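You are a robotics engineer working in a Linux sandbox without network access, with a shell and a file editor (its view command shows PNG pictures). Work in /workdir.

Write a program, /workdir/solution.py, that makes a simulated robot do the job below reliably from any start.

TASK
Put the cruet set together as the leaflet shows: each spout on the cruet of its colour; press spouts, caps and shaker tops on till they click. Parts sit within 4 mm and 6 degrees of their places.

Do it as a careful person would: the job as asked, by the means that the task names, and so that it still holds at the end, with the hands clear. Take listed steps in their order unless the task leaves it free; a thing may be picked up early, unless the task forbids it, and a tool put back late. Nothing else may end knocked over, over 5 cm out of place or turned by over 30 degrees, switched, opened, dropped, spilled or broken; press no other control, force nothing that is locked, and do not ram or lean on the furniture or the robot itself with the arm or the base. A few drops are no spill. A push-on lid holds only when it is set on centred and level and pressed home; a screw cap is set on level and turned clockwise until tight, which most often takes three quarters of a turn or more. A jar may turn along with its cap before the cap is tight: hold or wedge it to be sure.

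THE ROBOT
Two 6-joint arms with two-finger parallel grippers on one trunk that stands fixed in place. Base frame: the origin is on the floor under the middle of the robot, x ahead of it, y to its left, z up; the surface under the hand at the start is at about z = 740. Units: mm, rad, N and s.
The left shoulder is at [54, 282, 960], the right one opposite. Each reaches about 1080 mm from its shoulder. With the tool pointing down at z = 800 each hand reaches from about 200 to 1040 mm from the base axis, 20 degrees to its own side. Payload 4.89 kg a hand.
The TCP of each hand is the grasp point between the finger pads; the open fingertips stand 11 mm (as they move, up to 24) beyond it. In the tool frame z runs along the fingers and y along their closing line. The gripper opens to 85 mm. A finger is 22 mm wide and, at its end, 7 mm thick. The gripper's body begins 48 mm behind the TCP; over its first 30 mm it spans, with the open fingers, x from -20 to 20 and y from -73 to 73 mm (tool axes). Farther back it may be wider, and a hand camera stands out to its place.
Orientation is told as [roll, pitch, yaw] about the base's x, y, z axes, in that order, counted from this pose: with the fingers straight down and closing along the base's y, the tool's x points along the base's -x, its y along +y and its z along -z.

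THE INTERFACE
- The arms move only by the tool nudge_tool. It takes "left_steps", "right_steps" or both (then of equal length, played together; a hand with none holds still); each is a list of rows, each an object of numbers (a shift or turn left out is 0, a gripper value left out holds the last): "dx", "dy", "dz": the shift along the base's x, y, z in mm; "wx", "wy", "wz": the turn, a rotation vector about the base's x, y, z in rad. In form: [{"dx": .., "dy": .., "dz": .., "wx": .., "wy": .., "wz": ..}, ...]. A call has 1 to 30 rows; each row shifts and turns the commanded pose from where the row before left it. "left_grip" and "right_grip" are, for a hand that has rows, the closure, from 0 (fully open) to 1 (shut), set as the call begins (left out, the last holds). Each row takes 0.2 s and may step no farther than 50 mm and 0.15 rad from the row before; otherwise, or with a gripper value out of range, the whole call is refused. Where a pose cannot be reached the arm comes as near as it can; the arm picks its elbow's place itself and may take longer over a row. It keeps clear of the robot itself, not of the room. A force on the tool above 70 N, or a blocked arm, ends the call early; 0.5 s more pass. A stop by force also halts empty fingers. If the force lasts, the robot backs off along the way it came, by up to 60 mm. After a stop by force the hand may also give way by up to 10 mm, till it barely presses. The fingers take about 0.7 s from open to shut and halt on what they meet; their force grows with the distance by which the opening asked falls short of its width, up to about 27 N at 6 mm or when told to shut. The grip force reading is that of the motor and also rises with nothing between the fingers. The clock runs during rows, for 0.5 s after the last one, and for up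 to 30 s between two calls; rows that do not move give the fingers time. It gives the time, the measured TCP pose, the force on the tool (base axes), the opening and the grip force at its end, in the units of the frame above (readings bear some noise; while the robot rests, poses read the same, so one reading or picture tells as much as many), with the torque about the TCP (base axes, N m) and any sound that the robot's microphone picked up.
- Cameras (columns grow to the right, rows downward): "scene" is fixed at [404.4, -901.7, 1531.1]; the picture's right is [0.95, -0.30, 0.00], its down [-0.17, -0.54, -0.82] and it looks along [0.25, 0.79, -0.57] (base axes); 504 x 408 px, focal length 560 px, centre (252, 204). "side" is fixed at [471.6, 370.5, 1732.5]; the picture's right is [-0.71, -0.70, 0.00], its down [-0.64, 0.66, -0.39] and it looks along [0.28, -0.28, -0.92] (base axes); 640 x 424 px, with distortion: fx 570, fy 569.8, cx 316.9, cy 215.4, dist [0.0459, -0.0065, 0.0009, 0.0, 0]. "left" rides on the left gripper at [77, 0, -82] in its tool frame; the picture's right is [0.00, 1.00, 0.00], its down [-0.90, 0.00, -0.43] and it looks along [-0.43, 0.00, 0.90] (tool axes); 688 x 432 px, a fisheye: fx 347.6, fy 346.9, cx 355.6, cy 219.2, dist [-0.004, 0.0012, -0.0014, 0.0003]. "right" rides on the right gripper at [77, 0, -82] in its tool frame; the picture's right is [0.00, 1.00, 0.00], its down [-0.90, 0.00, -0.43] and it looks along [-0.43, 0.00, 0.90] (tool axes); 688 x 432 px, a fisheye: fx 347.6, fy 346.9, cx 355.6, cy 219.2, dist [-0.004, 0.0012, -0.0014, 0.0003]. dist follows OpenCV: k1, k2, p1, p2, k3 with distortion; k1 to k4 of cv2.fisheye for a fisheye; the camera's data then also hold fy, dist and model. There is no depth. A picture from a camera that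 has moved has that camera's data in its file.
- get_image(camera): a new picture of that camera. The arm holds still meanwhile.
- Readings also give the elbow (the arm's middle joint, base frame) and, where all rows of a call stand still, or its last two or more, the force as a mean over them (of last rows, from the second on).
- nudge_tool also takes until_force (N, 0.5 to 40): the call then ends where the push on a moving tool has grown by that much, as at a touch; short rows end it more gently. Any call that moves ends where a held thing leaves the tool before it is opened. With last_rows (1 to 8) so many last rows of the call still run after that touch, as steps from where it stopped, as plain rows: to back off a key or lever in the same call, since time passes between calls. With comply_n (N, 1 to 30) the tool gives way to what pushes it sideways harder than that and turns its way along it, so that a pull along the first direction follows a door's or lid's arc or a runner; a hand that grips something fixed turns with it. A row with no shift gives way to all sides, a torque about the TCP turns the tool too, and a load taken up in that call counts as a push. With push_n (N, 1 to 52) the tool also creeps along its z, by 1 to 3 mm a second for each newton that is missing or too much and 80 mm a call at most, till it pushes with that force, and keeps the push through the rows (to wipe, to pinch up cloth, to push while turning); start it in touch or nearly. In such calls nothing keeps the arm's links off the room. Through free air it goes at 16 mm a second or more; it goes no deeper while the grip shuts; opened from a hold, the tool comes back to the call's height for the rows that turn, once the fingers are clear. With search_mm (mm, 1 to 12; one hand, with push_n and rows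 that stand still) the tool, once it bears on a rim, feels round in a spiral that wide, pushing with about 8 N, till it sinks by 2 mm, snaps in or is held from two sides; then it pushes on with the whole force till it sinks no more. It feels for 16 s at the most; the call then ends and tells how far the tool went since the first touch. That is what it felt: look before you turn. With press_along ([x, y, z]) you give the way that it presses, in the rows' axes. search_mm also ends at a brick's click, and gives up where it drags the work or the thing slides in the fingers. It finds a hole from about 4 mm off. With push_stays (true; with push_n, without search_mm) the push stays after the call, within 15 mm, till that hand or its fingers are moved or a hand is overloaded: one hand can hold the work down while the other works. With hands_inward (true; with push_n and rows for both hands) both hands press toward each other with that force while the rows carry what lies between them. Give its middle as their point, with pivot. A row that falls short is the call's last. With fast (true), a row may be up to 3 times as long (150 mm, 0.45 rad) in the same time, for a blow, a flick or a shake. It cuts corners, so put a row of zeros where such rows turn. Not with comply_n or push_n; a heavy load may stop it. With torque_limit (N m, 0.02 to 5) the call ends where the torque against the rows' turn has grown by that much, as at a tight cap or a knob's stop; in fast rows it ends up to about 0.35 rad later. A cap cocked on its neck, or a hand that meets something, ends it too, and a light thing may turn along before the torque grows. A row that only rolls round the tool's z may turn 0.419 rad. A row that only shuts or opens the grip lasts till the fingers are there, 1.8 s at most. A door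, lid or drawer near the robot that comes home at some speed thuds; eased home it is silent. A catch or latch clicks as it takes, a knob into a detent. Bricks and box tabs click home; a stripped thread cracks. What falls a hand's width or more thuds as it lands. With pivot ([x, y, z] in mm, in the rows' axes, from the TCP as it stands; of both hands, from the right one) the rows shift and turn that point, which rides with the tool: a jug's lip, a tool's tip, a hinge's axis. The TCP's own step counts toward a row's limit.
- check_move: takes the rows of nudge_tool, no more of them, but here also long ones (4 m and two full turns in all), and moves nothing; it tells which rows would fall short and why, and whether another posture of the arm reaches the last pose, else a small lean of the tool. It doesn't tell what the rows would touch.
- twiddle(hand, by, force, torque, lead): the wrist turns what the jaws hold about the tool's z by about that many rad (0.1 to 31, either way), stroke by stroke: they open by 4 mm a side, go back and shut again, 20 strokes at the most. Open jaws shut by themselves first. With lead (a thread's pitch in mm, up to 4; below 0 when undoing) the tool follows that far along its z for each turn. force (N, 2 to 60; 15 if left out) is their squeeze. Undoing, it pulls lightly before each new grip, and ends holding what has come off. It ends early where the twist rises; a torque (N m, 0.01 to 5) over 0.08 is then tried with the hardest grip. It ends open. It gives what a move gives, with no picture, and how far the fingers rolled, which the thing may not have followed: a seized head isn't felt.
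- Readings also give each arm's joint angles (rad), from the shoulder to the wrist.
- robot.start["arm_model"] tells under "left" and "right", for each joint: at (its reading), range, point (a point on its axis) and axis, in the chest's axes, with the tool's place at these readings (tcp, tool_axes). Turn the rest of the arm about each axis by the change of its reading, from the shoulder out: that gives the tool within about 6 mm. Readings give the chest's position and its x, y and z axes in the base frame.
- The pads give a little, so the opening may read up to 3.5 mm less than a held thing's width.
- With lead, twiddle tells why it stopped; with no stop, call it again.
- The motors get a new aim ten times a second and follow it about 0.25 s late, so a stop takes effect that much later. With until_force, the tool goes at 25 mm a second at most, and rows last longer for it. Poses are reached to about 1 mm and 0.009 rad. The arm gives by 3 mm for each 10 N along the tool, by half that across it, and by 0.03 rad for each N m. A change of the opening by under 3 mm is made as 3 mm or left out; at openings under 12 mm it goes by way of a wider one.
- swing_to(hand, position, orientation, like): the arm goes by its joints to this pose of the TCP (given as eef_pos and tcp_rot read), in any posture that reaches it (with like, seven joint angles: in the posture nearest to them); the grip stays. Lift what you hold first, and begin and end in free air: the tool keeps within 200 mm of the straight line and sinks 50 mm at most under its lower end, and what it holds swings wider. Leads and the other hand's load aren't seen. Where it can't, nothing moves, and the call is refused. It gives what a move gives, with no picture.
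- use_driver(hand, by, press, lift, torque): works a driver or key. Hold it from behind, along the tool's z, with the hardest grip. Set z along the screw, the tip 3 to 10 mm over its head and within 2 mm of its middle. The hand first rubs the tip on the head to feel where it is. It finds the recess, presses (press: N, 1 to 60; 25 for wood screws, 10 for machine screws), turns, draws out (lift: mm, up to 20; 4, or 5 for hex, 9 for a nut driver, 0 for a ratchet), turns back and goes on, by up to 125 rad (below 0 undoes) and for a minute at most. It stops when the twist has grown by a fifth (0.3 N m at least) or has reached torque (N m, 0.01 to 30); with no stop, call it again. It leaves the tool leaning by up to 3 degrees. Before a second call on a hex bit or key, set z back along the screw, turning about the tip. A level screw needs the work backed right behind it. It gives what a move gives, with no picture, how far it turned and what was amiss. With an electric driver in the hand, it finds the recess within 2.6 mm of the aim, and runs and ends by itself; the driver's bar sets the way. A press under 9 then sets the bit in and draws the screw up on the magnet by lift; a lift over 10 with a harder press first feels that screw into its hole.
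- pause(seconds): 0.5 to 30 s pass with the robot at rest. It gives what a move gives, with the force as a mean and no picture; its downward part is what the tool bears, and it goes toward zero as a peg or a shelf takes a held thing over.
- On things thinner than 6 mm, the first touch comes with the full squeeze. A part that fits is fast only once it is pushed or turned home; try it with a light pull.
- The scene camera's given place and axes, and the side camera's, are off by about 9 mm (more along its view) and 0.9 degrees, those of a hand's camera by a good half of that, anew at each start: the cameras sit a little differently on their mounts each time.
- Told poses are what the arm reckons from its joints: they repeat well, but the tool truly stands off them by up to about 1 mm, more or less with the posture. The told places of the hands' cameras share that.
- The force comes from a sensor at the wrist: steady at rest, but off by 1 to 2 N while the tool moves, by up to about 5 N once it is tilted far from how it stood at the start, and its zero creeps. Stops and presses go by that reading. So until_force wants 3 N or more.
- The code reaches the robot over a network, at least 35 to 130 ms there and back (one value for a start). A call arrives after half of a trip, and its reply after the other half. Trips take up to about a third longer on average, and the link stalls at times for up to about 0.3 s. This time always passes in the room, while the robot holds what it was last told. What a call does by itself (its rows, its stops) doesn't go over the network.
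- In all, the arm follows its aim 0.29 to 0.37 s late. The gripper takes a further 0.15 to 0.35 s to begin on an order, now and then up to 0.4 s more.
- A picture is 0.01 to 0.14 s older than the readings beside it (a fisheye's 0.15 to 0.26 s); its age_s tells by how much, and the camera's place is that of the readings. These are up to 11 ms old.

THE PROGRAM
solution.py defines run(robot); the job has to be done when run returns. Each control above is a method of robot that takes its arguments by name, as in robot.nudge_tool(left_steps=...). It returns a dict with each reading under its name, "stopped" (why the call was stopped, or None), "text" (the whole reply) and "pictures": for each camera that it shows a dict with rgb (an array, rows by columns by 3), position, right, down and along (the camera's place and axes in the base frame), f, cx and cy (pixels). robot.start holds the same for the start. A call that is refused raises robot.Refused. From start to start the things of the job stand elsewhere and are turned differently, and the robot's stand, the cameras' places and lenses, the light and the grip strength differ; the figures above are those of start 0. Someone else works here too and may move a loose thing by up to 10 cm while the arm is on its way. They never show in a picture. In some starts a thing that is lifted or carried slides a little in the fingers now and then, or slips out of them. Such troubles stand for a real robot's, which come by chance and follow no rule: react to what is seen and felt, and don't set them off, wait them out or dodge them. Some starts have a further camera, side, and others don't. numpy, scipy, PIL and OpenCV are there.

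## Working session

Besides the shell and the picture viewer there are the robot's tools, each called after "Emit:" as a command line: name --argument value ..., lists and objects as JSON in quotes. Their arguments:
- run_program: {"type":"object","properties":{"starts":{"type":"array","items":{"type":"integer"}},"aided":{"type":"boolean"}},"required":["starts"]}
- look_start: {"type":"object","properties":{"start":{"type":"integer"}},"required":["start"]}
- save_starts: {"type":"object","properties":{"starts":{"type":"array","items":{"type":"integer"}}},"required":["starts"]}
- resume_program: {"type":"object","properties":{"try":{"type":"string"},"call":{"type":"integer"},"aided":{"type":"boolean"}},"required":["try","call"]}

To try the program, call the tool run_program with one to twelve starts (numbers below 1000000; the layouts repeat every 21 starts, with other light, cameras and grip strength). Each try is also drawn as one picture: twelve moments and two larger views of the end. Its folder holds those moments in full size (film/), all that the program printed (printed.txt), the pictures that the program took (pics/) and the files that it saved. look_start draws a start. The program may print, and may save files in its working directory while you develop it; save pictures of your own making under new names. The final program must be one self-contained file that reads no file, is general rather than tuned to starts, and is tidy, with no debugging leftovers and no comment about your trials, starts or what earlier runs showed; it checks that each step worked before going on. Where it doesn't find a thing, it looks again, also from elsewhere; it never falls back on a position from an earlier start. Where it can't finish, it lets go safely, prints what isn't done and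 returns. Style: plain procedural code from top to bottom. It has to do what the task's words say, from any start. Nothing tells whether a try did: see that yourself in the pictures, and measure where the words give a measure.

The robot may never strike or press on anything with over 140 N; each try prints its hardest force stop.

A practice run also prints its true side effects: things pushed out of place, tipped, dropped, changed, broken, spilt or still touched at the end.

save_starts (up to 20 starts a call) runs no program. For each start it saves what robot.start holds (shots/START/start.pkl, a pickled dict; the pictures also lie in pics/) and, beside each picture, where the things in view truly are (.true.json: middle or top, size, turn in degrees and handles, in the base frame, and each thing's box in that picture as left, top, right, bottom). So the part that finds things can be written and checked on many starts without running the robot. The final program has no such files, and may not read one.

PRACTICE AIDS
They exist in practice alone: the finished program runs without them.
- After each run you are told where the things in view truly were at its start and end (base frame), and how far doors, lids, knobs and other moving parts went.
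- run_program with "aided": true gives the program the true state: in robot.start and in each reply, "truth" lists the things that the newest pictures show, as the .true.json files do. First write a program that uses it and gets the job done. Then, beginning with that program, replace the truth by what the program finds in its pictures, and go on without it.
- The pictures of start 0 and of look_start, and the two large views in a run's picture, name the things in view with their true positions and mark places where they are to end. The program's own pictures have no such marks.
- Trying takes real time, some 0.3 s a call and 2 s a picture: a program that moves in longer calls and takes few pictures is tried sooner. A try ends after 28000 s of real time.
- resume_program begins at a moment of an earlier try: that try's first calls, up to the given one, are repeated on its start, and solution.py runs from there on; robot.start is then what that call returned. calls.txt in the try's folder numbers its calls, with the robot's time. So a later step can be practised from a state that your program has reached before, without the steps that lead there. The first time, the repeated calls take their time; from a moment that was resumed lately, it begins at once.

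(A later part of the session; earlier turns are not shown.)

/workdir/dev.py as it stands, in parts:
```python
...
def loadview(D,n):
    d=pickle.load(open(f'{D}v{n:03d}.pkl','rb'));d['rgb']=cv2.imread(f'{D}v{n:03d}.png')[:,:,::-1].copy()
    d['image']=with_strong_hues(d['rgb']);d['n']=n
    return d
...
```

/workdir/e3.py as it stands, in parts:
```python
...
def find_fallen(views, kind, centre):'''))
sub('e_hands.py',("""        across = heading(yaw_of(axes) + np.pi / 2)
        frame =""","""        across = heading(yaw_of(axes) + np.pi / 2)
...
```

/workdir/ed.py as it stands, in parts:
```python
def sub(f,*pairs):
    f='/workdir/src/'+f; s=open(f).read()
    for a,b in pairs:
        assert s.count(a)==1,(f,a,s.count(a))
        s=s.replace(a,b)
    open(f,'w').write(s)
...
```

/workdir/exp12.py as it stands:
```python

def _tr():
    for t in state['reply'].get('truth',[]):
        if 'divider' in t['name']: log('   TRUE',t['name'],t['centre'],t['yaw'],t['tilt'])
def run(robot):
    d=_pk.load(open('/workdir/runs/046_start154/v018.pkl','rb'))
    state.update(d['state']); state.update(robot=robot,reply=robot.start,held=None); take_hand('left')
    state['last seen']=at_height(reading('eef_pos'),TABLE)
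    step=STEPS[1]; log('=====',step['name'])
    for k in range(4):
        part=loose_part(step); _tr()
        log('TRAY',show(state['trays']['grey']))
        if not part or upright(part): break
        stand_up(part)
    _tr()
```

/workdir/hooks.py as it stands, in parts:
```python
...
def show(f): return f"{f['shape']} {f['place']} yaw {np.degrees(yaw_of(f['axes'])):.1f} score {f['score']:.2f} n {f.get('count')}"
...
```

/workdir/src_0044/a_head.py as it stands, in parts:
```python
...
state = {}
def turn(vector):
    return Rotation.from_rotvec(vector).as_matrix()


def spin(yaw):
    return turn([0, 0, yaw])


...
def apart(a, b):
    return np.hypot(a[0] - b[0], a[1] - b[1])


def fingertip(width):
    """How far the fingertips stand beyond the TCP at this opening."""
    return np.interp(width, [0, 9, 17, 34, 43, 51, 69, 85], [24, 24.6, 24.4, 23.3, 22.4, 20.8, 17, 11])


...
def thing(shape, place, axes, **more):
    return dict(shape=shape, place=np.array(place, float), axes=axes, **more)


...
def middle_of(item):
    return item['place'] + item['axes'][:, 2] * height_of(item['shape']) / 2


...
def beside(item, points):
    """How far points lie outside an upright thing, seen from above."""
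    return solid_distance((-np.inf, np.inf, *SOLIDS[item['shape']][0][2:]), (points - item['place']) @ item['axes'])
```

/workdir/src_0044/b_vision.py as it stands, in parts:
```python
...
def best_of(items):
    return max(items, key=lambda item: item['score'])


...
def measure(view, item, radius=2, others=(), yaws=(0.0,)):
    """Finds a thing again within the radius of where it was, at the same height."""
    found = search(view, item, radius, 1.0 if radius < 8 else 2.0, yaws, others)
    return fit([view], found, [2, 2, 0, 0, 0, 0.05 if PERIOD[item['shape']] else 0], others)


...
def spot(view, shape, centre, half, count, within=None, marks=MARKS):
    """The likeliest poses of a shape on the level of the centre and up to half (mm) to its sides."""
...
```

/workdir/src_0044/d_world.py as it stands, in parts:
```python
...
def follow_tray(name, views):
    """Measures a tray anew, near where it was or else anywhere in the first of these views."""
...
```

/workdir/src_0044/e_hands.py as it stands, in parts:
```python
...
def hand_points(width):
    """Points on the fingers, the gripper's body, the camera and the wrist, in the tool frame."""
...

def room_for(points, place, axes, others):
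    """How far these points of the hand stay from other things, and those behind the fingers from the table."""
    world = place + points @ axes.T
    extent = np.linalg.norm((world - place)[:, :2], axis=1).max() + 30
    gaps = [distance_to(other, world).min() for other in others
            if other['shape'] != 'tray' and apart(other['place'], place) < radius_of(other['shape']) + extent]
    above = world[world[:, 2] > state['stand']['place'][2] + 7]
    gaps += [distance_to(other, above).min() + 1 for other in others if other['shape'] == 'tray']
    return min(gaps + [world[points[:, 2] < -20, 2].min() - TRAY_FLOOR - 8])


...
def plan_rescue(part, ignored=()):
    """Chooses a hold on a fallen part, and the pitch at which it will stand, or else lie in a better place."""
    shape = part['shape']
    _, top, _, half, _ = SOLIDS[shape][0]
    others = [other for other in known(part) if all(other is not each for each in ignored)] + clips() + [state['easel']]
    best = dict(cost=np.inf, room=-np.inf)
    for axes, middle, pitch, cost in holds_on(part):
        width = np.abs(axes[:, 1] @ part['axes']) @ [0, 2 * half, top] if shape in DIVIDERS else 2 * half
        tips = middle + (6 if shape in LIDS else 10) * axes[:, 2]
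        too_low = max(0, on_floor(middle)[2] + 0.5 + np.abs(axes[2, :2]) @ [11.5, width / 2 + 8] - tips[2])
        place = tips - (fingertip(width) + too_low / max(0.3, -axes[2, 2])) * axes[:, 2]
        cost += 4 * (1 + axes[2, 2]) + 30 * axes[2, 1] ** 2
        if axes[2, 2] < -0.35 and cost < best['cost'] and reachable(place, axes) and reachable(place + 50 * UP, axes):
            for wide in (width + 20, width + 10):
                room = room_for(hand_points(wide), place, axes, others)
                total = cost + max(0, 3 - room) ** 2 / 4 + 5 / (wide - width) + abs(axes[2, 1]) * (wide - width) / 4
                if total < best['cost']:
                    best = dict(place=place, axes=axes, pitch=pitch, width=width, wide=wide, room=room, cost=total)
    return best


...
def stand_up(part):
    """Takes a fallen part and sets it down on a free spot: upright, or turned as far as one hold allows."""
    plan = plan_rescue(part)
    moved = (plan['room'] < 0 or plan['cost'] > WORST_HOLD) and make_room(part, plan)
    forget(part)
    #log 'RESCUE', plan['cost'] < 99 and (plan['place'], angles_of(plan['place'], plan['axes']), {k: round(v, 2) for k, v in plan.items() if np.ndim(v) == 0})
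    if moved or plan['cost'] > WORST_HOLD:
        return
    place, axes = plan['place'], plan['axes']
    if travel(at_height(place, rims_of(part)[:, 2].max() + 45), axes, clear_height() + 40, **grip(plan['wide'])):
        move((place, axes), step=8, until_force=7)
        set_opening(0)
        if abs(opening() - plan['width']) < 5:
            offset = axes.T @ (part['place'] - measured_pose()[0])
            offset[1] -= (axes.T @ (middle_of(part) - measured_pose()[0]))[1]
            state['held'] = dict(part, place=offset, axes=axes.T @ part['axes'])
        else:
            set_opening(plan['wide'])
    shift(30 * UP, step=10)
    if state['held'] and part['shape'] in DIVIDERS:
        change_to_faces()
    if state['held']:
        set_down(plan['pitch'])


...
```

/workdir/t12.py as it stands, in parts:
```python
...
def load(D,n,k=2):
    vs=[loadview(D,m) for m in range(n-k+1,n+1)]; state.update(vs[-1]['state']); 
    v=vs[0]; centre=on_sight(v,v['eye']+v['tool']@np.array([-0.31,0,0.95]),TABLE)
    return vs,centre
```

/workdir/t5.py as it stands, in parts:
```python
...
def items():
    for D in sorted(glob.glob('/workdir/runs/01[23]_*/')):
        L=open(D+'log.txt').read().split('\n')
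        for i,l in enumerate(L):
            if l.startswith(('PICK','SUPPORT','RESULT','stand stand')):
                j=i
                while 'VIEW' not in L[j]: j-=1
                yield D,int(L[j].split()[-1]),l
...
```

```bash
cd /workdir; cut -c1-260 runs/047_start154/log.txt | grep -v VIEW | head -120; grep -n SLIDE -A8 runs/046_start154/log.txt | cut -c1-200
```

```text
===== short divider 2
  #1 t=106.8 n=17 d=[-8.5 -0.1 61.2] {'left_grip': 0.0} p=[899.0,294.6,953.5] F=[0.4,-0.2,-0.7] w=84.8 
  #3 t=109.9 n=11 d=[-2.9 38.9 -4.7] {'left_grip': 0.0} p=[895.7,332.9,948.9] F=[1.0,1.0,-0.5] w=84.8 
LOOSE None long [1005.26  379.66  744.14] yaw 54.4 score 0.45 n 280 tilt 0 [ 0.29 -0.27 -0.14]
LOOSE None top [847.36 444.36 744.14] yaw 0.0 score 0.31 n 142 tilt 0 [ 0.  -0.   0.5]
LOOSE None top [893.56 509.58 744.14] yaw 0.0 score 0.29 n 144 tilt 0 [0.  0.  0.5]
LOOSE None cap [871.29 567.83 744.14] yaw 0.0 score 0.34 n 65 tilt 0 [0.  0.  0.5]
LOOSE None cap [842.45 526.92 744.14] yaw 0.0 score 0.30 n 65 tilt 0 [0.  0.  0.5]
LOOSE None cap [813.33 486.09 744.14] yaw 0.0 score 0.28 n 65 tilt 0 [ 0.  -0.   0.5]
LOOSE None cap [784.81 445.59 744.14] yaw 0.0 score 0.23 n 55 tilt 0 [-0.  -0.   0.5]
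  fallen? short [1027.89  333.15  714.7 ] yaw -125.9 score 0.37 n 120 tilt 16 [-0.03  0.01  0.1 ] False
  fallen? short [1007.85  310.92  745.54] yaw 53.1 score 0.30 n 243 tilt 95 [ 0.34 -0.25 -0.21] True
  fallen? short [906.69 292.68 737.02] yaw 138.6 score 0.17 n 296 tilt 12 [ 0.11 -0.15 -0.19] False
  fallen? short [884.74 305.88 753.04] yaw 144.1 score 0.12 n 436 tilt 82 [-0.01  0.01  0.45] True
  fallen? short [908.92 289.02 750.06] yaw 145.0 score 0.12 n 366 tilt 82 [-0.01  0.    0.43] True
  fallen? short [900.77 299.64 727.19] yaw 150.0 score 0.09 n 260 tilt 14 [ 0.07 -0.04 -0.11] False
  fallen? short [920.49 284.92 739.21] yaw 149.7 score 0.04 n 257 tilt 8 [ 0.12 -0.13  0.07] True
  fallen? short [1029.15    3.05  726.83] yaw 27.9 score 0.19 n 492 tilt 44 [ 0.01 -0.02  0.44] False
  fallen? short [1059.32   -2.05  756.54] yaw -145.1 score 0.18 n 477 tilt 136 [ 0.01 -0.01  0.46] False
  fallen? short [991.75   5.33 722.71] yaw -12.1 score 0.15 n 418 tilt 32 [ 0.24 -0.3  -0.16] False
  fallen? short [985.86  12.03 738.48] yaw -6.8 score 0.08 n 410 tilt 4 [ 0.02 -0.04  0.24] False
  fallen? short [1051.7    54.87  714.65] yaw -145.5 score 0.08 n 386 tilt 43 [ 0.25 -0.33 -0.07] False
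  fallen? short [1022.26   13.39  738.79] yaw 23.7 score 0.07 n 477 tilt 79 [ 0.01 -0.01  0.43] False
  fallen? short [722.36 354.37 735.17] yaw 51.1 score 0.07 n 220 tilt 14 [ 0.13 -0.28  0.04] False
  fallen? short [720.45 353.15 740.21] yaw 56.5 score 0.06 n 214 tilt 2 [ 0.13 -0.28  0.04] True
  fallen? short [904.36 300.93 722.84] yaw 144.2 score 0.19 n 240 tilt 8 [-0.03  0.01  0.36] False
  fallen? short [908.02 289.2  752.55] yaw 144.8 score 0.17 n 480 tilt 83 [-0.01  0.01  0.43] True
  fallen? short [898.49 302.33 737.2 ] yaw 144.5 score 0.13 n 253 tilt 7 [-0.02  0.01  0.36] True
  fallen? short [903.29 296.08 735.18] yaw 147.8 score 0.12 n 248 tilt 11 [ 0.02 -0.04  0.01] False
  fallen? short [920.18 321.85 758.08] yaw -35.6 score 0.09 n 439 tilt 98 [-0.01  0.01  0.46] True
  fallen? short [933.4  318.2  743.32] yaw -38.4 score 0.02 n 283 tilt 90 [-0.01  0.01  0.45] True
  fallen? short [1051.99  -10.    752.91] yaw -143.2 score 0.16 n 490 tilt 135 [ 0.01 -0.01  0.46] False
  fallen? short [1026.63    3.35  730.1 ] yaw 19.8 score 0.11 n 418 tilt 15 [ 0.08 -0.06  0.01] False
  fallen? short [1021.48   11.35  739.83] yaw 25.8 score 0.10 n 407 tilt 2 [ 0.02 -0.03  0.2 ] False
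  fallen? short [1009.21   29.41  710.72] yaw 21.1 score 0.09 n 440 tilt 43 [ 0.25 -0.33 -0.12] False
  fallen? short [1023.02   33.64  744.03] yaw 49.9 score 0.07 n 452 tilt 97 [ 0.11 -0.06  0.2 ] False
  fallen? short [1018.93   19.71  742.57] yaw 48.4 score 0.07 n 452 tilt 118 [ 0.01 -0.02  0.38] False
  fallen? short [787.74 377.92 719.37] yaw -33.2 score 0.32 n 233 tilt 19 [ 0.16 -0.16 -0.51] False
  fallen? short [794.25 370.74 724.39] yaw 144.3 score 0.23 n 261 tilt 6 [ 0.16 -0.15 -0.52] False
  fallen? short [777.45 340.22 754.79] yaw 144.8 score 0.16 n 472 tilt 82 [ 0.19 -0.23  0.13] True
  fallen? short [862.91 321.55 722.99] yaw -35.7 score 0.18 n 360 tilt 4 [-0.02  0.01  0.37] False
  fallen? short [900.31 296.19 720.83] yaw -36.0 score 0.17 n 305 tilt 8 [ 0.19 -0.2  -0.59] False
  fallen? short [879.31 308.22 736.59] yaw -35.8 score 0.14 n 360 tilt 3 [-0.03  0.01  0.36] True
  fallen? short [920.38 321.71 758.11] yaw -35.6 score 0.10 n 437 tilt 99 [-0.01  0.01  0.45] True
  fallen? short [850.47 332.38 743.08] yaw 144.2 score -0.03 n 240 tilt 90 [-0.01  0.    0.47] True
  fallen? short [828.56 348.67 741.82] yaw 143.2 score -0.04 n 239 tilt 90 [-0.01  0.01  0.47] True
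  fallen? short [793.04 371.54 723.77] yaw 144.6 score 0.16 n 248 tilt 6 [ 0.16 -0.16 -0.52] False
  fallen? short [768.49 347.25 751.31] yaw 142.9 score 0.15 n 451 tilt 83 [ 0.19 -0.23  0.13] True
  fallen? short [858.12 333.48 725.15] yaw 144.5 score 0.16 n 240 tilt 8 [-0.02  0.01  0.37] False
  fallen? short [880.22 307.6  736.45] yaw -35.8 score 0.13 n 360 tilt 3 [-0.03  0.01  0.36] True
  fallen? short [861.98 323.52 722.1 ] yaw 144.5 score 0.10 n 296 tilt 8 [ 0.16 -0.15 -0.5 ] False
  fallen? short [817.01 354.48 752.96] yaw 144.6 score 0.08 n 409 tilt 81 [-0.01  0.01  0.46] True
  fallen? short [771.98 394.58 743.36] yaw 144.2 score 0.06 n 312 tilt 90 [-0.01  0.01  0.46] True
  fallen? short [793.49 420.97 746.45] yaw -35.4 score 0.04 n 368 tilt 93 [-0.01  0.    0.46] True
  fallen? short [907.02 289.82 724.68] yaw 145.0 score 0.19 n 352 tilt 8 [ 0.2 -0.2 -0.6] False
  fallen? short [903.67 289.73 738.97] yaw 145.5 score 0.16 n 362 tilt 6 [ 0.2  -0.23 -0.55] True
  fallen? short [793.4 374.9 738.7] yaw -31.3 score 0.18 n 243 tilt 10 [ 0.02 -0.03  0.05] True
  fallen? short [795.53 378.99 717.22] yaw -31.5 score 0.17 n 242 tilt 13 [ 0.06 -0.09 -0.24] False
  fallen? short [793.16 371.38 724.33] yaw -35.3 score 0.17 n 247 tilt 6 [ 0.17 -0.16 -0.52] False
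  fallen? short [885.09 305.73 752.49] yaw 144.2 score 0.12 n 437 tilt 81 [-0.01  0.01  0.45] True
  fallen? short [791.93 417.86 751.21] yaw -46.2 score 0.07 n 348 tilt 97 [-0.01  0.01  0.46] True
  fallen? short [770.03 396.07 743.34] yaw 144.2 score 0.04 n 292 tilt 90 [-0.01  0.01  0.46] True
  fallen? short [1006.6   311.34  744.6 ] yaw 53.3 score 0.30 n 211 tilt 89 [ 0.35 -0.24 -0.21] True
  fallen? short [715.56 351.95 739.7 ] yaw 43.4 score 0.10 n 223 tilt 3 [ 0.21 -0.29  0.03] True
  fallen? short [795.2  192.28 709.79] yaw 28.6 score 0.46 n 95 tilt 14 None False
  fallen? short [808.13 199.47 707.94] yaw 27.6 score 0.44 n 179 tilt 14 None False
  fallen? short [811.14 218.81 745.25] yaw -146.6 score 0.09 n 468 tilt 33 [ 0.22 -0.26 -0.31] False
  fallen? short [754.3  184.7  769.19] yaw -140.9 score 0.06 n 207 tilt 91 [ 0.23 -0.27 -0.24] False
  fallen? short [735.17 214.53 774.69] yaw 34.1 score 0.03 n 218 tilt 79 [ 0.23 -0.28 -0.17] True
  fallen? short [853.55  37.68 778.15] yaw -123.2 score 0.06 n 247 tilt 41 [ 0.27 -0.34 -0.2 ] True
  fallen? short [997.69  24.91 711.76] yaw 20.5 score 0.10 n 441 tilt 43 [ 0.25 -0.33 -0.13] False
  fallen? short [991.62  39.17 738.8 ] yaw -153.7 score 0.06 n 398 tilt 1 [ 0.1  -0.13 -0.02] False
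  fallen? short [939.56  -4.23 711.53] yaw 23.4 score 0.05 n 367 tilt 44 [ 0.25 -0.33 -0.17] False
  fallen? short [908.34 150.65 845.33] yaw -132.9 score 0.01 n 444 tilt 41 [ 0.24 -0.33 -0.11] True
  fallen? short [1024.16  346.4   732.  ] yaw 48.4 score 0.18 n 292 tilt 16 [-0.02  0.01  0.08] False
  fallen? short [1097.18  384.47  762.85] yaw -113.6 score 0.07 n 233 tilt 111 [ 0.21 -0.28  0.06] False
  fallen? short [1062.68  382.89  746.9 ] yaw 53.8 score 0.04 n 260 tilt 1 [ 0.2  -0.27  0.07] True
  #5 t=143.1 n=11 d=[ -6.  -11.2 -72.8] {'left_grip': 0.0} p=[890.2,321.6,875.9] F=[0.8,0.4,0.2] w=84.8 
  #7 t=146.2 n=11 d=[116.8 -11.6   0.1] {'left_grip': 0.0} p=[1006.5,310.0,876.1] F=[0.1,0.6,0.9] w=84.8 
  #9 t=150.2 n=16 d=[-14.4 -15.3  -0.1] {'left_grip': 0.0} p=[992.5,294.3,876.2] F=[0.1,0.5,0.4] w=84.8 
  fallen? short [1009.56  311.9   741.13] yaw 52.6 score 0.26 n 435 tilt 88 [ 0.35 -0.27 -0.18] True
FALLEN short [1007.85  310.92  745.54] yaw 53.1 score 0.30 n 243 -> ('short [1009.56  311.9   741.13] yaw 52.6 score 0.26 n 435', 'middle', array([1023.05,  301.58,  741.69]), 'tilt 88')
SURVEYED [907.6 294.  740. ] [('short divide', [1022.0, 301.0, 743.0], 90)]
   TRUE short divider [780.0, 123.0, 769.0] 119.0 0
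   TRUE short divider [1022.0, 301.0, 743.0] -127.0 90
   TRUE long divider [1005.0, 380.0, 761.0] -125.0 0
TRAY tray [916.16 444.54 740.14] yaw 54.9 score 0.56 n 486
DRAG [-49.99  -0.81  -0.  ]
  #11 t=155.2 n=10 d=[ 20.2   7.  -94.2] {'left_grip': 1.0} p=[1012.6,301.2,781.7] F=[-0.3,0.3,1.2] w=0.0 
  #12 t=156.9 n=8 d=[  0.   0. -30.] {'until_force': 4} p=[1012.3,301.1,772.3] F=[-1.0,0.2,2.2] w=0.0 stopped in row 5: TOUCH
  #13 t=161.0 n=17 d=[-50.   -0.8   0. ] {'push_n': 4} p=[968.1,301.1,772.3] F=[4.3,-0.4,9.9] w=0.0 
  #14 t=162.0 n=1 d=[ 0.  0. 30.]  p=[966.1,301.7,796.7] F=[-1.3,-0.8,1.0] w=0.0 
RESCUE False
  #15 t=164.9 n=11 d=[-37.8  24.  152. ] {'left_grip': 0.0} p=[928.3,325.1,949.4] F=[-0.1,0.5,-0.1] w=85.1 
  #17 t=168.0 n=11 d=[-55.9  21.8  -1.6] {'left_grip': 0.0} p=[871.9,347.1,947.9] F=[1.2,1.5,-0.1] w=85.1 
LOOSE None long [979.76 384.44 744.14] yaw 49.3 score 0.45 n 280 tilt 0 [ 0.25 -0.17  0.08]
LOOSE None top [847.36 444.36 744.14] yaw 0.0 score 0.31 n 142 tilt 0 [ 0.  -0.   0.5]
LOOSE None top [893.56 509.58 744.14] yaw 0.0 score 0.29 n 144 tilt 0 [0.  0.  0.5]
LOOSE None cap [871.29 567.83 744.14] yaw 0.0 score 0.34 n 65 tilt 0 [0.  0.  0.5]
LOOSE None cap [842.45 526.92 744.14] yaw 0.0 score 0.30 n 65 tilt 0 [0.  0.  0.5]
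LOOSE None cap [813.33 486.09 744.14] yaw 0.0 score 0.28 n 65 tilt 0 [ 0.  -0.   0.5]
LOOSE None cap [784.81 445.59 744.14] yaw 0.0 score 0.23 n 55 tilt 0 [-0.  -0.   0.5]
  fallen? short [969.14 311.98 746.93] yaw 48.6 score 0.26 n 284 tilt 99 [ 0.36 -0.26 -0.23] True
  fallen? short [826.58 344.65 745.55] yaw 139.3 score 0.11 n 392 tilt 87 [-0.01  0.01  0.49] True
  fallen? short [878.48 293.47 735.65] yaw 142.7 score 0.08 n 456 tilt 26 [ 0.14 -0.15 -0.09] False
  fallen? short [873.76 302.5  740.71] yaw 144.0 score 0.07 n 352 tilt 2 [ 0.1  -0.14 -0.  ] True
  fallen? short [829.2  338.14 747.  ] yaw 139.3 score 0.15 n 341 tilt 7 [ 0.09 -0.12  0.03] True
  fallen? short [993.98 288.68 741.56] yaw -131.1 score 0.22 n 398 tilt 82 [ 0.36 -0.28 -0.26] True
  fallen? short [831.57 336.09 747.24] yaw 139.3 score 0.15 n 349 tilt 7 [ 0.09 -0.12  0.04] True
  fallen? short [885.04 289.63 746.12] yaw 144.2 score 0.11 n 464 tilt 35 [ 0.13 -0.16 -0.08] False
  fallen? short [870.85 300.96 740.46] yaw -40.8 score 0.06 n 365 tilt 1 [ 0.22 -0.26 -0.24] True
  fallen? short [1038.84  389.8   734.87] yaw 45.1 score 0.17 n 249 tilt 15 [ 0.18 -0.23  0.05] False
  fallen? short [1033.18  390.53  743.53] yaw 49.3 score 0.15 n 337 tilt 9 [ 0.18 -0.23  0.05] True
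  fallen? short [990.04 383.98 769.05] yaw 48.6 score 0.19 n 395 tilt 12 [-0.02  0.    0.14] True
  fallen? short [1010.16  396.01  747.89] yaw 50.0 score 0.12 n 278 tilt 14 [-0.02 -0.    0.17] True
  fallen? short [1018.    367.33  745.59] yaw -127.5 score 0.11 n 173 tilt 90 [-0.02  0.01  0.3 ] False
  fallen? short [1028.03  424.21  760.83] yaw 53.8 score 0.10 n 298 tilt 17 [-0.    0.    0.11] True
  fallen? short [1016.67  366.65  746.97] yaw -130.6 score 0.08 n 210 tilt 90 [-0.02  0.01  0.3 ] True
  fallen? short [1028.43  435.99  751.59] yaw 49.7 score -0.01 n 251 tilt 88 [-0.02  0.01  0.33] True
  fallen? short [1027.51  386.98  754.31] yaw 54.2 score 0.18 n 349 tilt 26 [ 0.08 -0.08  0.16] True
48:SLIDE 110 [43.23 45.95 54.46 50.19 39.92 28.67 28.39 33.38 21.63 21.12 21.6  11.03 18.99 19.96]
49-  #24 t=53.7 n=5 d=[ -11.6   47.9 -155.7] {'left_grip': 0.74} p=[888.5,464.4,793.7] F=[1.3,0.9,0.1] w=21.4 
50-  #25 t=55.3 n=3 d=[  0.   0. -22.] {'until_force': 5} p=[888.5,464.5,771.7] F=[-0.3,0.4,-0.1] w=21.4 
51-  #26 t=56.9 n=1 d=[0. 0. 0.] {'left_grip': 1.0} p=[888.5,464.4,771.8] F=[0.4,0.4,0.1] w=3.6 
52-  #27 t=60.2 n=13 d=[-93.2  65.6   0. ]  p=[794.9,530.0,771.9] F=[1.4,-0.7,0.5] w=3.6 
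53-  #28 t=61.5 n=1 d=[0. 0. 0.] {'left_grip': 0.77} p=[794.9,530.0,771.9] F=[0.9,-0.5,0.4] w=20.1 
54-  #29 t=62.5 n=1 d=[ 0.  0. 40.]  p=[795.0,529.9,811.3] F=[0.6,0.3,-0.7] w=20.1 
55-===== short divider 1
56-PLAN {'yaw': 0.00, 'pitch': 0, 'along': 0, 'turn': 3.14, 'cost': 0.77}
```

```bash
cd /workdir && grep -v "VIEW\|fallen?\|LOOSE None \(cap\|top\)\|left_grip': 0.0}" runs/047_start154/log.txt | cut -c1-250 | sed -n '15,100p'
```

```text
LOOSE None long [979.76 384.44 744.14] yaw 49.3 score 0.45 n 280 tilt 0 [ 0.25 -0.17  0.08]
FALLEN short [969.14 311.98 746.93] yaw 48.6 score 0.26 n 284 -> ('short [969.17 311.49 747.05] yaw 50.0 score 0.24 n 594', 'middle', array([982.1 , 300.73, 744.58]), 'tilt 98')
SURVEYED [1009.56  311.9   741.13] [('short divide', [982.0, 301.0, 743.0], 90)]
   TRUE short divider [780.0, 123.0, 769.0] 119.0 0
   TRUE short divider [982.0, 301.0, 743.0] -129.0 90
   TRUE long divider [980.0, 385.0, 761.0] -130.0 0
TRAY tray [916.16 444.54 740.14] yaw 54.9 score 0.56 n 486
DRAG [-49.99  -0.8   -0.  ]
  #25 t=212.6 n=9 d=[ -1.8   8.9 -88.1] {'left_grip': 1.0} p=[971.6,300.4,787.7] F=[-0.7,0.5,1.7] w=0.0 
  #26 t=214.5 n=8 d=[  0.   0. -30.] {'until_force': 4} p=[971.7,300.8,772.3] F=[-1.5,-0.5,3.0] w=0.0 stopped in row 7: TOUCH
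  #27 t=218.7 n=17 d=[-50.   -0.8   0. ] {'push_n': 4} p=[927.0,300.5,772.2] F=[3.9,-0.3,10.7] w=0.0 
  #28 t=219.6 n=1 d=[ 0.  0. 30.]  p=[924.4,300.6,796.6] F=[-1.4,-0.2,0.8] w=0.0 
RESCUE False
TRAY grey tray [911.38 436.91 740.14] yaw 52.5 score 0.07 n 333 [-4.78 -7.63  0.  ]
TRAY grey tray [877.9  468.99 740.14] yaw 43.1 score 0.59 n 588 [-38.26  24.46   0.  ]
LOOSE None long [954.14 388.67 744.14] yaw 43.2 score 0.46 n 215 tilt 0 [ 0.25 -0.18  0.09]
FALLEN short [929.29 311.33 743.01] yaw 45.0 score 0.26 n 264 -> ('short [929.38 311.74 748.28] yaw 43.4 score 0.26 n 520', 'middle', array([940.9 , 299.43, 746.09]), 'tilt 97')
SURVEYED [969.17 311.49 747.05] [('short divide', [942.0, 299.0, 743.0], 90)]
   TRUE short divider [780.0, 123.0, 769.0] 119.0 0
   TRUE short divider [942.0, 299.0, 743.0] -135.0 90
   TRUE long divider [955.0, 389.0, 761.0] -137.0 0
TRAY tray [877.9  468.99 740.14] yaw 43.1 score 0.59 n 588
RESCUE (array([938.45, 293.06, 769.11]), array([ 0.13, -0.26,  0.72]), {'pitch': 0.0, 'width': 34.00, 'wide': 54.00, 'room': 5.85, 'cost': 1.85})
  #39 t=269.7 n=6 d=[  5.3   2.  -77.5] {'left_grip': 0.37} p=[938.5,293.0,799.4] F=[-0.5,0.4,-0.7] w=54.1 
  #40 t=271.6 n=4 d=[  0.    0.  -29.3] {'until_force': 7} p=[938.2,293.4,768.7] F=[-0.1,0.1,-0.8] w=54.1 
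  #41 t=277.4 n=1 d=[0. 0. 0.] {'left_grip': 1.0} p=[938.3,293.3,770.3] F=[-0.3,1.2,2.6] w=36.0 
LOST short [938.2 293.  799.7]
  #42 t=278.9 n=4 d=[ 0.  0. 30.]  p=[938.2,293.0,799.7] F=[-0.2,-0.1,-1.0] w=0.0 
LOOSE None long [950.68 391.55 744.14] yaw 42.4 score 0.46 n 278 tilt 0 [ 0.25 -0.18  0.09]
FALLEN short [927.34 317.29 747.69] yaw 42.1 score 0.29 n 304 -> ('short [927.76 316.6  746.98] yaw 42.3 score 0.30 n 515', 'middle', array([939.01, 304.18, 744.11]), 'tilt 100')
SURVEYED [938.2 293.  740. ] [('short divide', [938.0, 305.0, 743.0], 90)]
   TRUE short divider [780.0, 123.0, 769.0] 119.0 0
   TRUE short divider [938.0, 305.0, 743.0] -137.0 90
   TRUE long divider [951.0, 392.0, 761.0] -137.0 0
TRAY tray [877.9  468.99 740.14] yaw 43.1 score 0.59 n 588
RESCUE (array([936.15, 295.58, 770.11]), array([ 0.18, -0.29,  0.69]), {'pitch': 0.0, 'width': 34.00, 'wide': 44.00, 'room': 4.81, 'cost': 2.30})
  #53 t=331.5 n=6 d=[  5.9  -0.2 -80.8] {'left_grip': 0.48} p=[935.8,295.3,795.2] F=[-0.6,-0.3,-1.2] w=43.6 
  #54 t=333.2 n=4 d=[  0.    0.  -25.3] {'until_force': 7} p=[935.6,295.5,770.3] F=[0.3,-0.2,0.6] w=43.6 
  #55 t=339.0 n=1 d=[0. 0. 0.] {'left_grip': 1.0} p=[935.8,295.6,772.0] F=[-0.3,0.9,3.3] w=35.3 
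LOST short [935.8 295.7 800.8]
  #56 t=340.5 n=4 d=[ 0.  0. 30.]  p=[935.8,295.7,800.8] F=[-1.0,0.2,-0.8] w=0.0 
   TRUE short divider [780.0, 123.0, 769.0] 119.0 0
   TRUE short divider [930.0, 314.0, 743.0] -138.0 90
   TRUE long divider [943.0, 401.0, 761.0] -138.0 1
```

```bash
cd /workdir && python3 - <<'E'
from ed import sub
sub('e_hands.py',
('''def room_for(points, place, axes, others):''',
'''def swept_points(wide, width):
    """Points in the space that the fingertips sweep as they shut from a wide opening to this width."""
    across = np.arange(width / 2 - 1, wide / 2)
    grid = np.meshgrid([-11, 0, 11], np.r_[across, -across], fingertip(width) - np.arange(4, 13, 2))
    return np.reshape(grid, (3, -1)).T


def room_for(points, place, axes, others):'''),
('''                room = room_for(hand_points(wide), place, axes, others)
                total =''','''                room = room_for(np.vstack([hand_points(wide), swept_points(wide, width)]), place, axes, others)
                total ='''))
E
sed -n '/^def follow_tray/,/^def still_wanted/p;/^def survey/,/^def patches/p;/^def rested/,/^def find_stand/p;/^def lying_at/,/^def divider_places/p' src/d_world.py; sed -n '/^def distance_to/,/^$/p' src/a_head.py; ls runs/047_start154/*.pkl | tail -3; head -30 dev.py
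```

```text
def rested(item):
    """The thing raised or lowered so that it rests on the floor under its middle."""
    return dict(item, place=item['place'] + (on_floor(middle_of(item))[2] - rims_of(item)[:, 2].min()) * UP)


def find_stand(robot):
def follow_tray(name, views):
    """Measures a tray anew, near where it was or else anywhere in the first of these views."""
    old = state['trays'][name]
    for guesses in ([old], spot(views[0], 'tray', old['place'], 130, 3)):
        tray = best_of(measure(view, guess, 8, state['loose'], (-0.03, 0, 0.03)) for view in views for guess in guesses)
        #log 'TRAY', name, show(tray), tray['place'] - old['place']
        if tray['score'] > 0.25:
            state['trays'][name] = tray
            return


def still_wanted(shape):
def survey(centre, shapes, yaw=0.0, expecting=True):
    """Looks at a place from two sides and notes the parts of these shapes that stand there. Gives the views."""
    views = [look_at(centre, 310, yaw, 0.05), look_at(centre, 310, yaw + 0.9, 0.3)]
    for name, tray in state['trays'].items():
        if apart(tray['place'], centre) < 150:
            follow_tray(name, views)
    for shape in [shape for shape in shapes if still_wanted(shape)]:
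        old, parts = [part for part in state['loose'] if part['shape'] == shape], []
        state['loose'] = [part for part in state['loose'] if part['shape'] != shape]
        for part in ranked(standing(views, shape, centre, old, expecting)):
            before = next((other for other in old if apart(other['place'], part['place']) < 15), part)
            if (upright(part) or not upright(before)) and not crowded(part, parts):
                parts.append(dict(part, shade=before['shade']))
        parts += [part for part in old if apart(part['place'], centre) > 170
                  and all(apart(part['place'], other['place']) > 15 for other in parts)]
        colours = [step.get('colour') for step in still_wanted(shape)]
        costs = np.array([[(shade_gap(part['shade'], COLOURS[colour]) ** 2 if colour else 0) - 0.3 * part['score']
                           for colour in colours] for part in parts]).reshape(-1, len(colours))
        for k, c in zip(*linear_sum_assignment(np.minimum(costs, 0.4))):
            if costs[k, c] < 0.4:
                state['loose'].append(dict(parts[k], colour=colours[c]))
                state['shades'].setdefault((shape, colours[c]), parts[k]['shade'])
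                #log 'LOOSE', colours[c], show(parts[k]), 'tilt %.0f' % np.degrees(np.arccos(np.clip(parts[k]['axes'][2, 2], -1, 1))), parts[k]['shade']
    return views


def patches(views, maps, shape, centre, count):
def lying_at(views, shape, shade, place, hints=()):
    """The likeliest pose, of any kind, of a thing of this shape and shade near this place. Score 0 if there is none."""
    others, guesses, fits = known(), [*tumbled(views, shape, place)[:5], *hints], []
    for guess in guesses + [dict(guess, level=False) for guess in guesses if guess['level'] and shape in DIVIDERS]:
        spread = [5, 5, 1, 0.02, 0.02, 0.15] if guess['level'] else [5, 5, 5, 0.15, 0.15, 0.15]
        for reaches in ((9, 6), (6, 4), (4, 2.5, 1.5)):
            if shape in DIVIDERS:
                guess = search(views[0], guess, 1, 1, (0, np.pi), others, stretch=40)
            guess = fit(views, guess, spread, others, reaches=reaches)
        fits.append(guess)
    if shape in ('bottle', 'spout'):
        fits += [refined(views, guess, others) for guess in ranked(fits)[:2]]
    for guess in ranked(fits):
        seen, rims = shade_of(views, guess, others), rims_of(guess)
        alike = seen is not None and shade_gap(seen, shade) < 0.25 + 0.25 * np.hypot(*shade[:2])
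        free = (all(distance_to(other, rims).min() > -4 for other in others) and rims[:, 2].min() > TABLE - 4
                and beside(state['easel'], rims).min() > -60
                and not crowded(guess, [other for other in others if other['shape'] == shape or shape in DIVIDERS])
                and not (shape == 'cap' and crowded(guess, clips())))
        #log '  fallen?', show(guess), 'tilt %.0f' % np.degrees(np.arccos(np.clip(guess['axes'][2, 2], -1, 1))), seen, free
        if alike and free:
            return dict(guess, shade=shade)
    return dict(score=0.0)


def divider_places(views, shape, centre):
def distance_to(item, points):
    """How far points lie outside a thing."""
    points = (points - item['place']) @ item['axes']
    distance = np.min([solid_distance(solid, points) for solid in SOLIDS[item['shape']]], axis=0)
    if item['shape'] in HOLLOWS:
        distance = np.maximum(distance, -solid_distance(HOLLOWS[item['shape']], points))
    return distance

runs/047_start154/v018.pkl
runs/047_start154/v019.pkl
runs/047_start154/v020.pkl
import glob,pickle,json,os,numpy as np,cv2
from build import source as _src
def source(): return _src(True)
def log(*a): print(*a)
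G={'__name__':'sol'}
G['log']=lambda *a: VERB[0] and print(*a)
VERB=[True]
G['logsearch']=G['logtruth']=lambda *a: None
G['show']=lambda f: f"{f['shape']} {f['place']} yaw {np.degrees(G['yaw_of'](f['axes'])):.1f} score {f['score']:.2f} n {f.get('count')}"
exec(compile(source(),'sol','exec'),G)
globals().update({k:v for k,v in G.items() if not k.startswith('__')})
state['mount']=np.zeros(6)
def oldview(f):
    p=pickle.load(open(f,'rb'));l=p['last']
    return make_view({k:v for k,v in p.items() if k not in('last','reply')},l['left_eef_pos'],l['left_gripper_width'])
def draw(view,things,scale=2,mask=False,crop=None):
    im=cv2.resize(view['rgb'],None,fx=scale,fy=scale,interpolation=cv2.INTER_CUBIC)
    if mask:
        m=cv2.resize(clear_mask(view),None,fx=scale,fy=scale)>.5
        cs,_=cv2.findContours(m.astype(np.uint8),cv2.RETR_LIST,cv2.CHAIN_APPROX_NONE);cv2.drawContours(im,cs,-1,(0,255,0),1)
    for t in things:
        pts,_=outline(view,t,t.get('others',()))
        for u in project(view,t['place']+pts@t['axes'].T): cv2.circle(im,tuple(np.round(((u+.5)*scale-.5)*16).astype(int)),14,(255,0,255),-1,cv2.LINE_AA,4)
    if crop is not None:
        c=np.round(project(view,crop[0])*scale).astype(int);h=crop[1]*scale
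        im=cv2.getRectSubPix(im,(2*h,2*h),(float(c[0]),float(c[1])))
    return im
def sheet(ims,cols,out='/workdir/v/a.png'):
    h=max(i.shape[0] for i in ims);w=max(i.shape[1] for i in ims)
    W=np.zeros((h*((len(ims)+cols-1)//cols),w*cols,3),np.uint8)
```

```bash
cd /workdir && sed -n '/^def beside/,/^$/p' src/a_head.py; sed -n 30,56p dev.py; cat > t47.py <<'E'
from dev import *
import time
D='runs/047_start154/'
def V(k):
    d=pickle.load(open(D+f'v{k:03d}.pkl','rb')); return d
for ks in ((6,7),(11,12),(16,17)):
    state.update(V(ks[0])['state'])
    views=[loadview(D+f'v{k:03d}.pkl') for k in ks]
    follow_tray('grey',views); print('->',state['trays']['grey']['place'])
for k,(p,yaw,tilt) in ((15,([929.38,311.74,748.28],43.4,97)),(20,([927.76,316.6,746.98],42.3,100)),(15,([929.38,311.74,743],44,90))):
    state.update(V(k)['state'])
    part=thing('short',p,spin(np.radians(yaw))@turn([np.radians(tilt),0,0])); state['loose'].append(part)
    t=time.time(); pl=plan_rescue(part); print(middle_of(part),{k:np.round(v,2) for k,v in pl.items() if k!='axes'},time.time()-t)
E
python3 t47.py
```

```text
def beside(item, points):
    """How far points lie outside an upright thing, seen from above."""
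    return solid_distance((-np.inf, np.inf, *SOLIDS[item['shape']][0][2:]), (points - item['place']) @ item['axes'])
    W=np.zeros((h*((len(ims)+cols-1)//cols),w*cols,3),np.uint8)
    for k,i in enumerate(ims): W[k//cols*h:k//cols*h+i.shape[0],k%cols*w:k%cols*w+i.shape[1]]=i
    cv2.imwrite(out,W[:,:,::-1])
def lastrun(start=None): return sorted(glob.glob('/workdir/runs/*_start'+('*' if start is None else str(start))))[-1]+'/'
def loadview(D,n):
    d=pickle.load(open(f'{D}v{n:03d}.pkl','rb'));d['rgb']=cv2.imread(f'{D}v{n:03d}.png')[:,:,::-1].copy()
    d['image']=with_strong_hues(d['rgb']);d['n']=n
    return d
np.set_printoptions(precision=2,suppress=True,linewidth=170)

def shot(k,cam):
    s=pickle.load(open(f'/workdir/shots/{k}/start.pkl','rb'))
    return make_view(s['pictures'][cam],s[cam+'_eef_pos'],85.2)
SH={'stand':'stand','short':'short','long':'long','spout cap':'cap','spout':'spout','cruet':'bottle','shaker':'bottle'}
def shape_of(name): return [v for k,v in SH.items() if k in name][0]
def truths(k):
    T={}
    for f in glob.glob(f'/workdir/shots/{k}/pics/*.true.json'):
        for t in json.load(open(f))['things']: T[(t['name'],tuple(t['centre']))]=thing(shape_of(t['name']),[*t['centre'][:2],t['foot_top_z'][0]],spin(np.radians(t['yaw'])),name=t['name'])
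    return list(T.values())

def picview(f,width=85.2):
    j=json.load(open(f[:-4]+'.json')); p={k:(np.array(v,float) if isinstance(v,list) else v) for k,v in j.items()}
    p['rgb']=cv2.imread(f)[:,:,::-1].copy()
    told=np.array([p['right'],p['down'],p['along']]).T
    tool=Rotation.from_matrix(told).as_matrix()@CAMERA_AXES.T
    return make_view(p,p['position']-tool@CAMERA_PLACE,width)Traceback (most recent call last):
  File "/workdir/t47.py", line 8, in <module>
    views=[loadview(D+f'v{k:03d}.pkl') for k in ks]
           ~~~~~~~~^^^^^^^^^^^^^^^^^^^
TypeError: loadview() missing 1 required positional argument: 'n'
```

```bash
cd /workdir && sed -i "s/loadview(D+f'v{k:03d}.pkl')/loadview(D,k)/" t47.py && python3 t47.py
```

```text
TRAY grey tray [916.49 437.28 740.14] yaw 50.6 score 0.30 n 376 [ 0.33 -7.26  0.  ]
-> [916.49 437.28 740.14]
TRAY grey tray [911.38 436.91 740.14] yaw 52.5 score 0.07 n 333 [-4.78 -7.63  0.  ]
TRAY grey tray [877.9  468.99 740.14] yaw 43.1 score 0.59 n 588 [-38.26  24.46   0.  ]
-> [877.9  468.99 740.14]
TRAY grey tray [876.03 473.42 740.14] yaw 42.5 score 0.58 n 268 [-1.87  4.43  0.  ]
-> [876.03 473.42 740.14]
[940.97 299.48 746.21] {'place': array([937.71, 292.52, 769.16]), 'pitch': np.float64(0.0), 'width': np.float64(34.0), 'wide': np.float64(44.0), 'room': np.float64(-0.81), 'cost': np.float64(5.38)} 0.044217586517333984
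[939.03 304.22 744.03] {'place': array([936.05, 295.25, 770.25]), 'pitch': np.float64(0.0), 'width': np.float64(34.0), 'wide': np.float64(44.0), 'room': np.float64(0.53), 'cost': np.float64(3.9)} 0.03898477554321289
[941.19 299.51 743.  ] {'place': array([941.19, 299.51, 763.94]), 'pitch': np.float64(0.0), 'width': np.float64(34.0), 'wide': np.float64(54.0), 'room': np.float64(-0.95), 'cost': np.float64(4.15)} 0.07209038734436035
```

```bash
cd /workdir && python3 - <<'E'
from ed import sub
sub('e_hands.py',("moved = (plan['room'] < 0 or","moved = (plan['room'] < 1 or"))
sub('d_world.py',
('''    old = state['trays'][name]
    for guesses in ([old], spot(views[0], 'tray', old['place'], 130, 3)):
        tray = best_of(measure(view, guess, 8, state['loose'], (-0.03, 0, 0.03)) for view in views for guess in guesses)
        #log 'TRAY', name, show(tray), tray['place'] - old['place']
        if tray['score'] > 0.25:
            state['trays'][name] = tray
            return
''','''    old = state['trays'][name]
    near, moved = (best_of(measure(view, guess, 8, state['loose'], (-0.03, 0, 0.03)) for view in views for guess in guesses)
                   for guesses in ([old], spot(views[0], 'tray', old['place'], 130, 3)))
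    tray = moved if moved['score'] > max(0.25, near['score'] + 0.1 * (near['score'] > 0.25)) else near
    #log 'TRAY', name, show(tray), tray['place'] - old['place']
    if tray['score'] > 0.25:
        state['trays'][name] = tray
'''),
("        if apart(tray['place'], centre) < 150:\n            follow_tray","        if beside(tray, centre[None])[0] < 40:\n            follow_tray"))
E
sed -n '/^def best_of/,/^$/p;/^def spot/,/^$/p' src/b_vision.py; time python3 t47.py
```

```text
def best_of(items):
    return max(items, key=lambda item: item['score'])

def spot(view, shape, centre, half, count, within=None, marks=MARKS):
    """The likeliest poses of a shape on the level of the centre and up to half (mm) to its sides."""
    step = 2.5 if shape in HOLLOWS else 1.5
    size = cv2.getOptimalDFTSize(int(2 * (half + radius_of(shape)) / step))
    grid = (np.arange(size) - size // 2) * step
    level = centre + np.dstack([*np.meshgrid(grid, grid), np.zeros((size, size))])
    pixels = project(view, level + marks[shape][0][0] * UP)
    image = sample(view['image'], pixels)
    slopes = [cv2.Sobel(image, cv2.CV_32F, *order, scale=0.25) for order in ((1, 0), (0, 1))]
    doubled = ((slopes[0] + 1j * slopes[1]) ** 2).sum(2)
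    contrast = np.sqrt(np.abs(doubled)) + 1e-3
    strength = contrast / (contrast + 8 + 0.08 * np.linalg.norm(image, axis=2))
    clear = cv2.erode(sample(clear_mask(view), pixels), np.ones((3, 3), np.uint8))
    spectrum = np.fft.fft2(doubled / contrast ** 2 * strength * clear)
    points, ways = joined([ring(*line, step / 2) for line in marks[shape]])
    _, a, b, corner = marks[shape][0]
    yaws = [0.0] if a == corner else np.arange(0, np.pi, 1.6 * step / max(a, b))
    best, turns = np.full((size, size), -1.0), np.zeros((size, size))
    for yaw in yaws:
        cells = np.round(points @ spin(yaw).T / step).astype(int) % size
        pattern = np.zeros((size, size), np.complex64)
        np.add.at(pattern, (cells[:, 1], cells[:, 0]), -((ways[:, 0] + 1j * ways[:, 1]) * np.exp(1j * yaw)) ** 2)
        scores = np.fft.ifft2(spectrum * np.conj(np.fft.fft2(pattern))).real / len(points)
        turns[scores > best] = yaw
        best = np.maximum(best, scores)
    best[np.abs(level - centre).max(2) > half] = -1
    if within:
        best[beside(within, level) > -9] = -1
    best[~hue_fits(shape, shades_in(view, cv2.blur(sample(view['rgb'], pixels), (3, 3))))] = -1
    found = []
    for _ in range(count):
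        cell = np.unravel_index(best.argmax(), best.shape)
        found.append(thing(shape, level[cell], spin(turns[cell]), score=best[cell]))
        best[(np.abs((level - level[cell]) @ found[-1]['axes']) < [max(14, 0.8 * a), max(8, 0.8 * b), 1]).all(2)] = -1
    return found

TRAY grey tray [896.   456.46 740.14] yaw 49.2 score 0.58 n 535 [-20.16  11.92   0.  ]
-> [896.   456.46 740.14]
TRAY grey tray [877.9  468.99 740.14] yaw 43.1 score 0.59 n 588 [-38.26  24.46   0.  ]
-> [877.9  468.99 740.14]
TRAY grey tray [876.03 473.42 740.14] yaw 42.5 score 0.58 n 268 [-1.87  4.43  0.  ]
-> [876.03 473.42 740.14]
[940.97 299.48 746.21] {'place': array([937.71, 292.52, 769.16]), 'pitch': np.float64(0.0), 'width': np.float64(34.0), 'wide': np.float64(44.0), 'room': np.float64(-0.81), 'cost': np.float64(5.38)} 0.04596209526062012
[939.03 304.22 744.03] {'place': array([936.05, 295.25, 770.25]), 'pitch': np.float64(0.0), 'width': np.float64(34.0), 'wide': np.float64(44.0), 'room': np.float64(0.53), 'cost': np.float64(3.9)} 0.03790760040283203
[941.19 299.51 743.  ] {'place': array([941.19, 299.51, 763.94]), 'pitch': np.float64(0.0), 'width': np.float64(34.0), 'wide': np.float64(54.0), 'room': np.float64(-0.95), 'cost': np.float64(4.15)} 0.06501936912536621
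real	0m2.090s
user	0m2.116s
sys	0m0.095s
```

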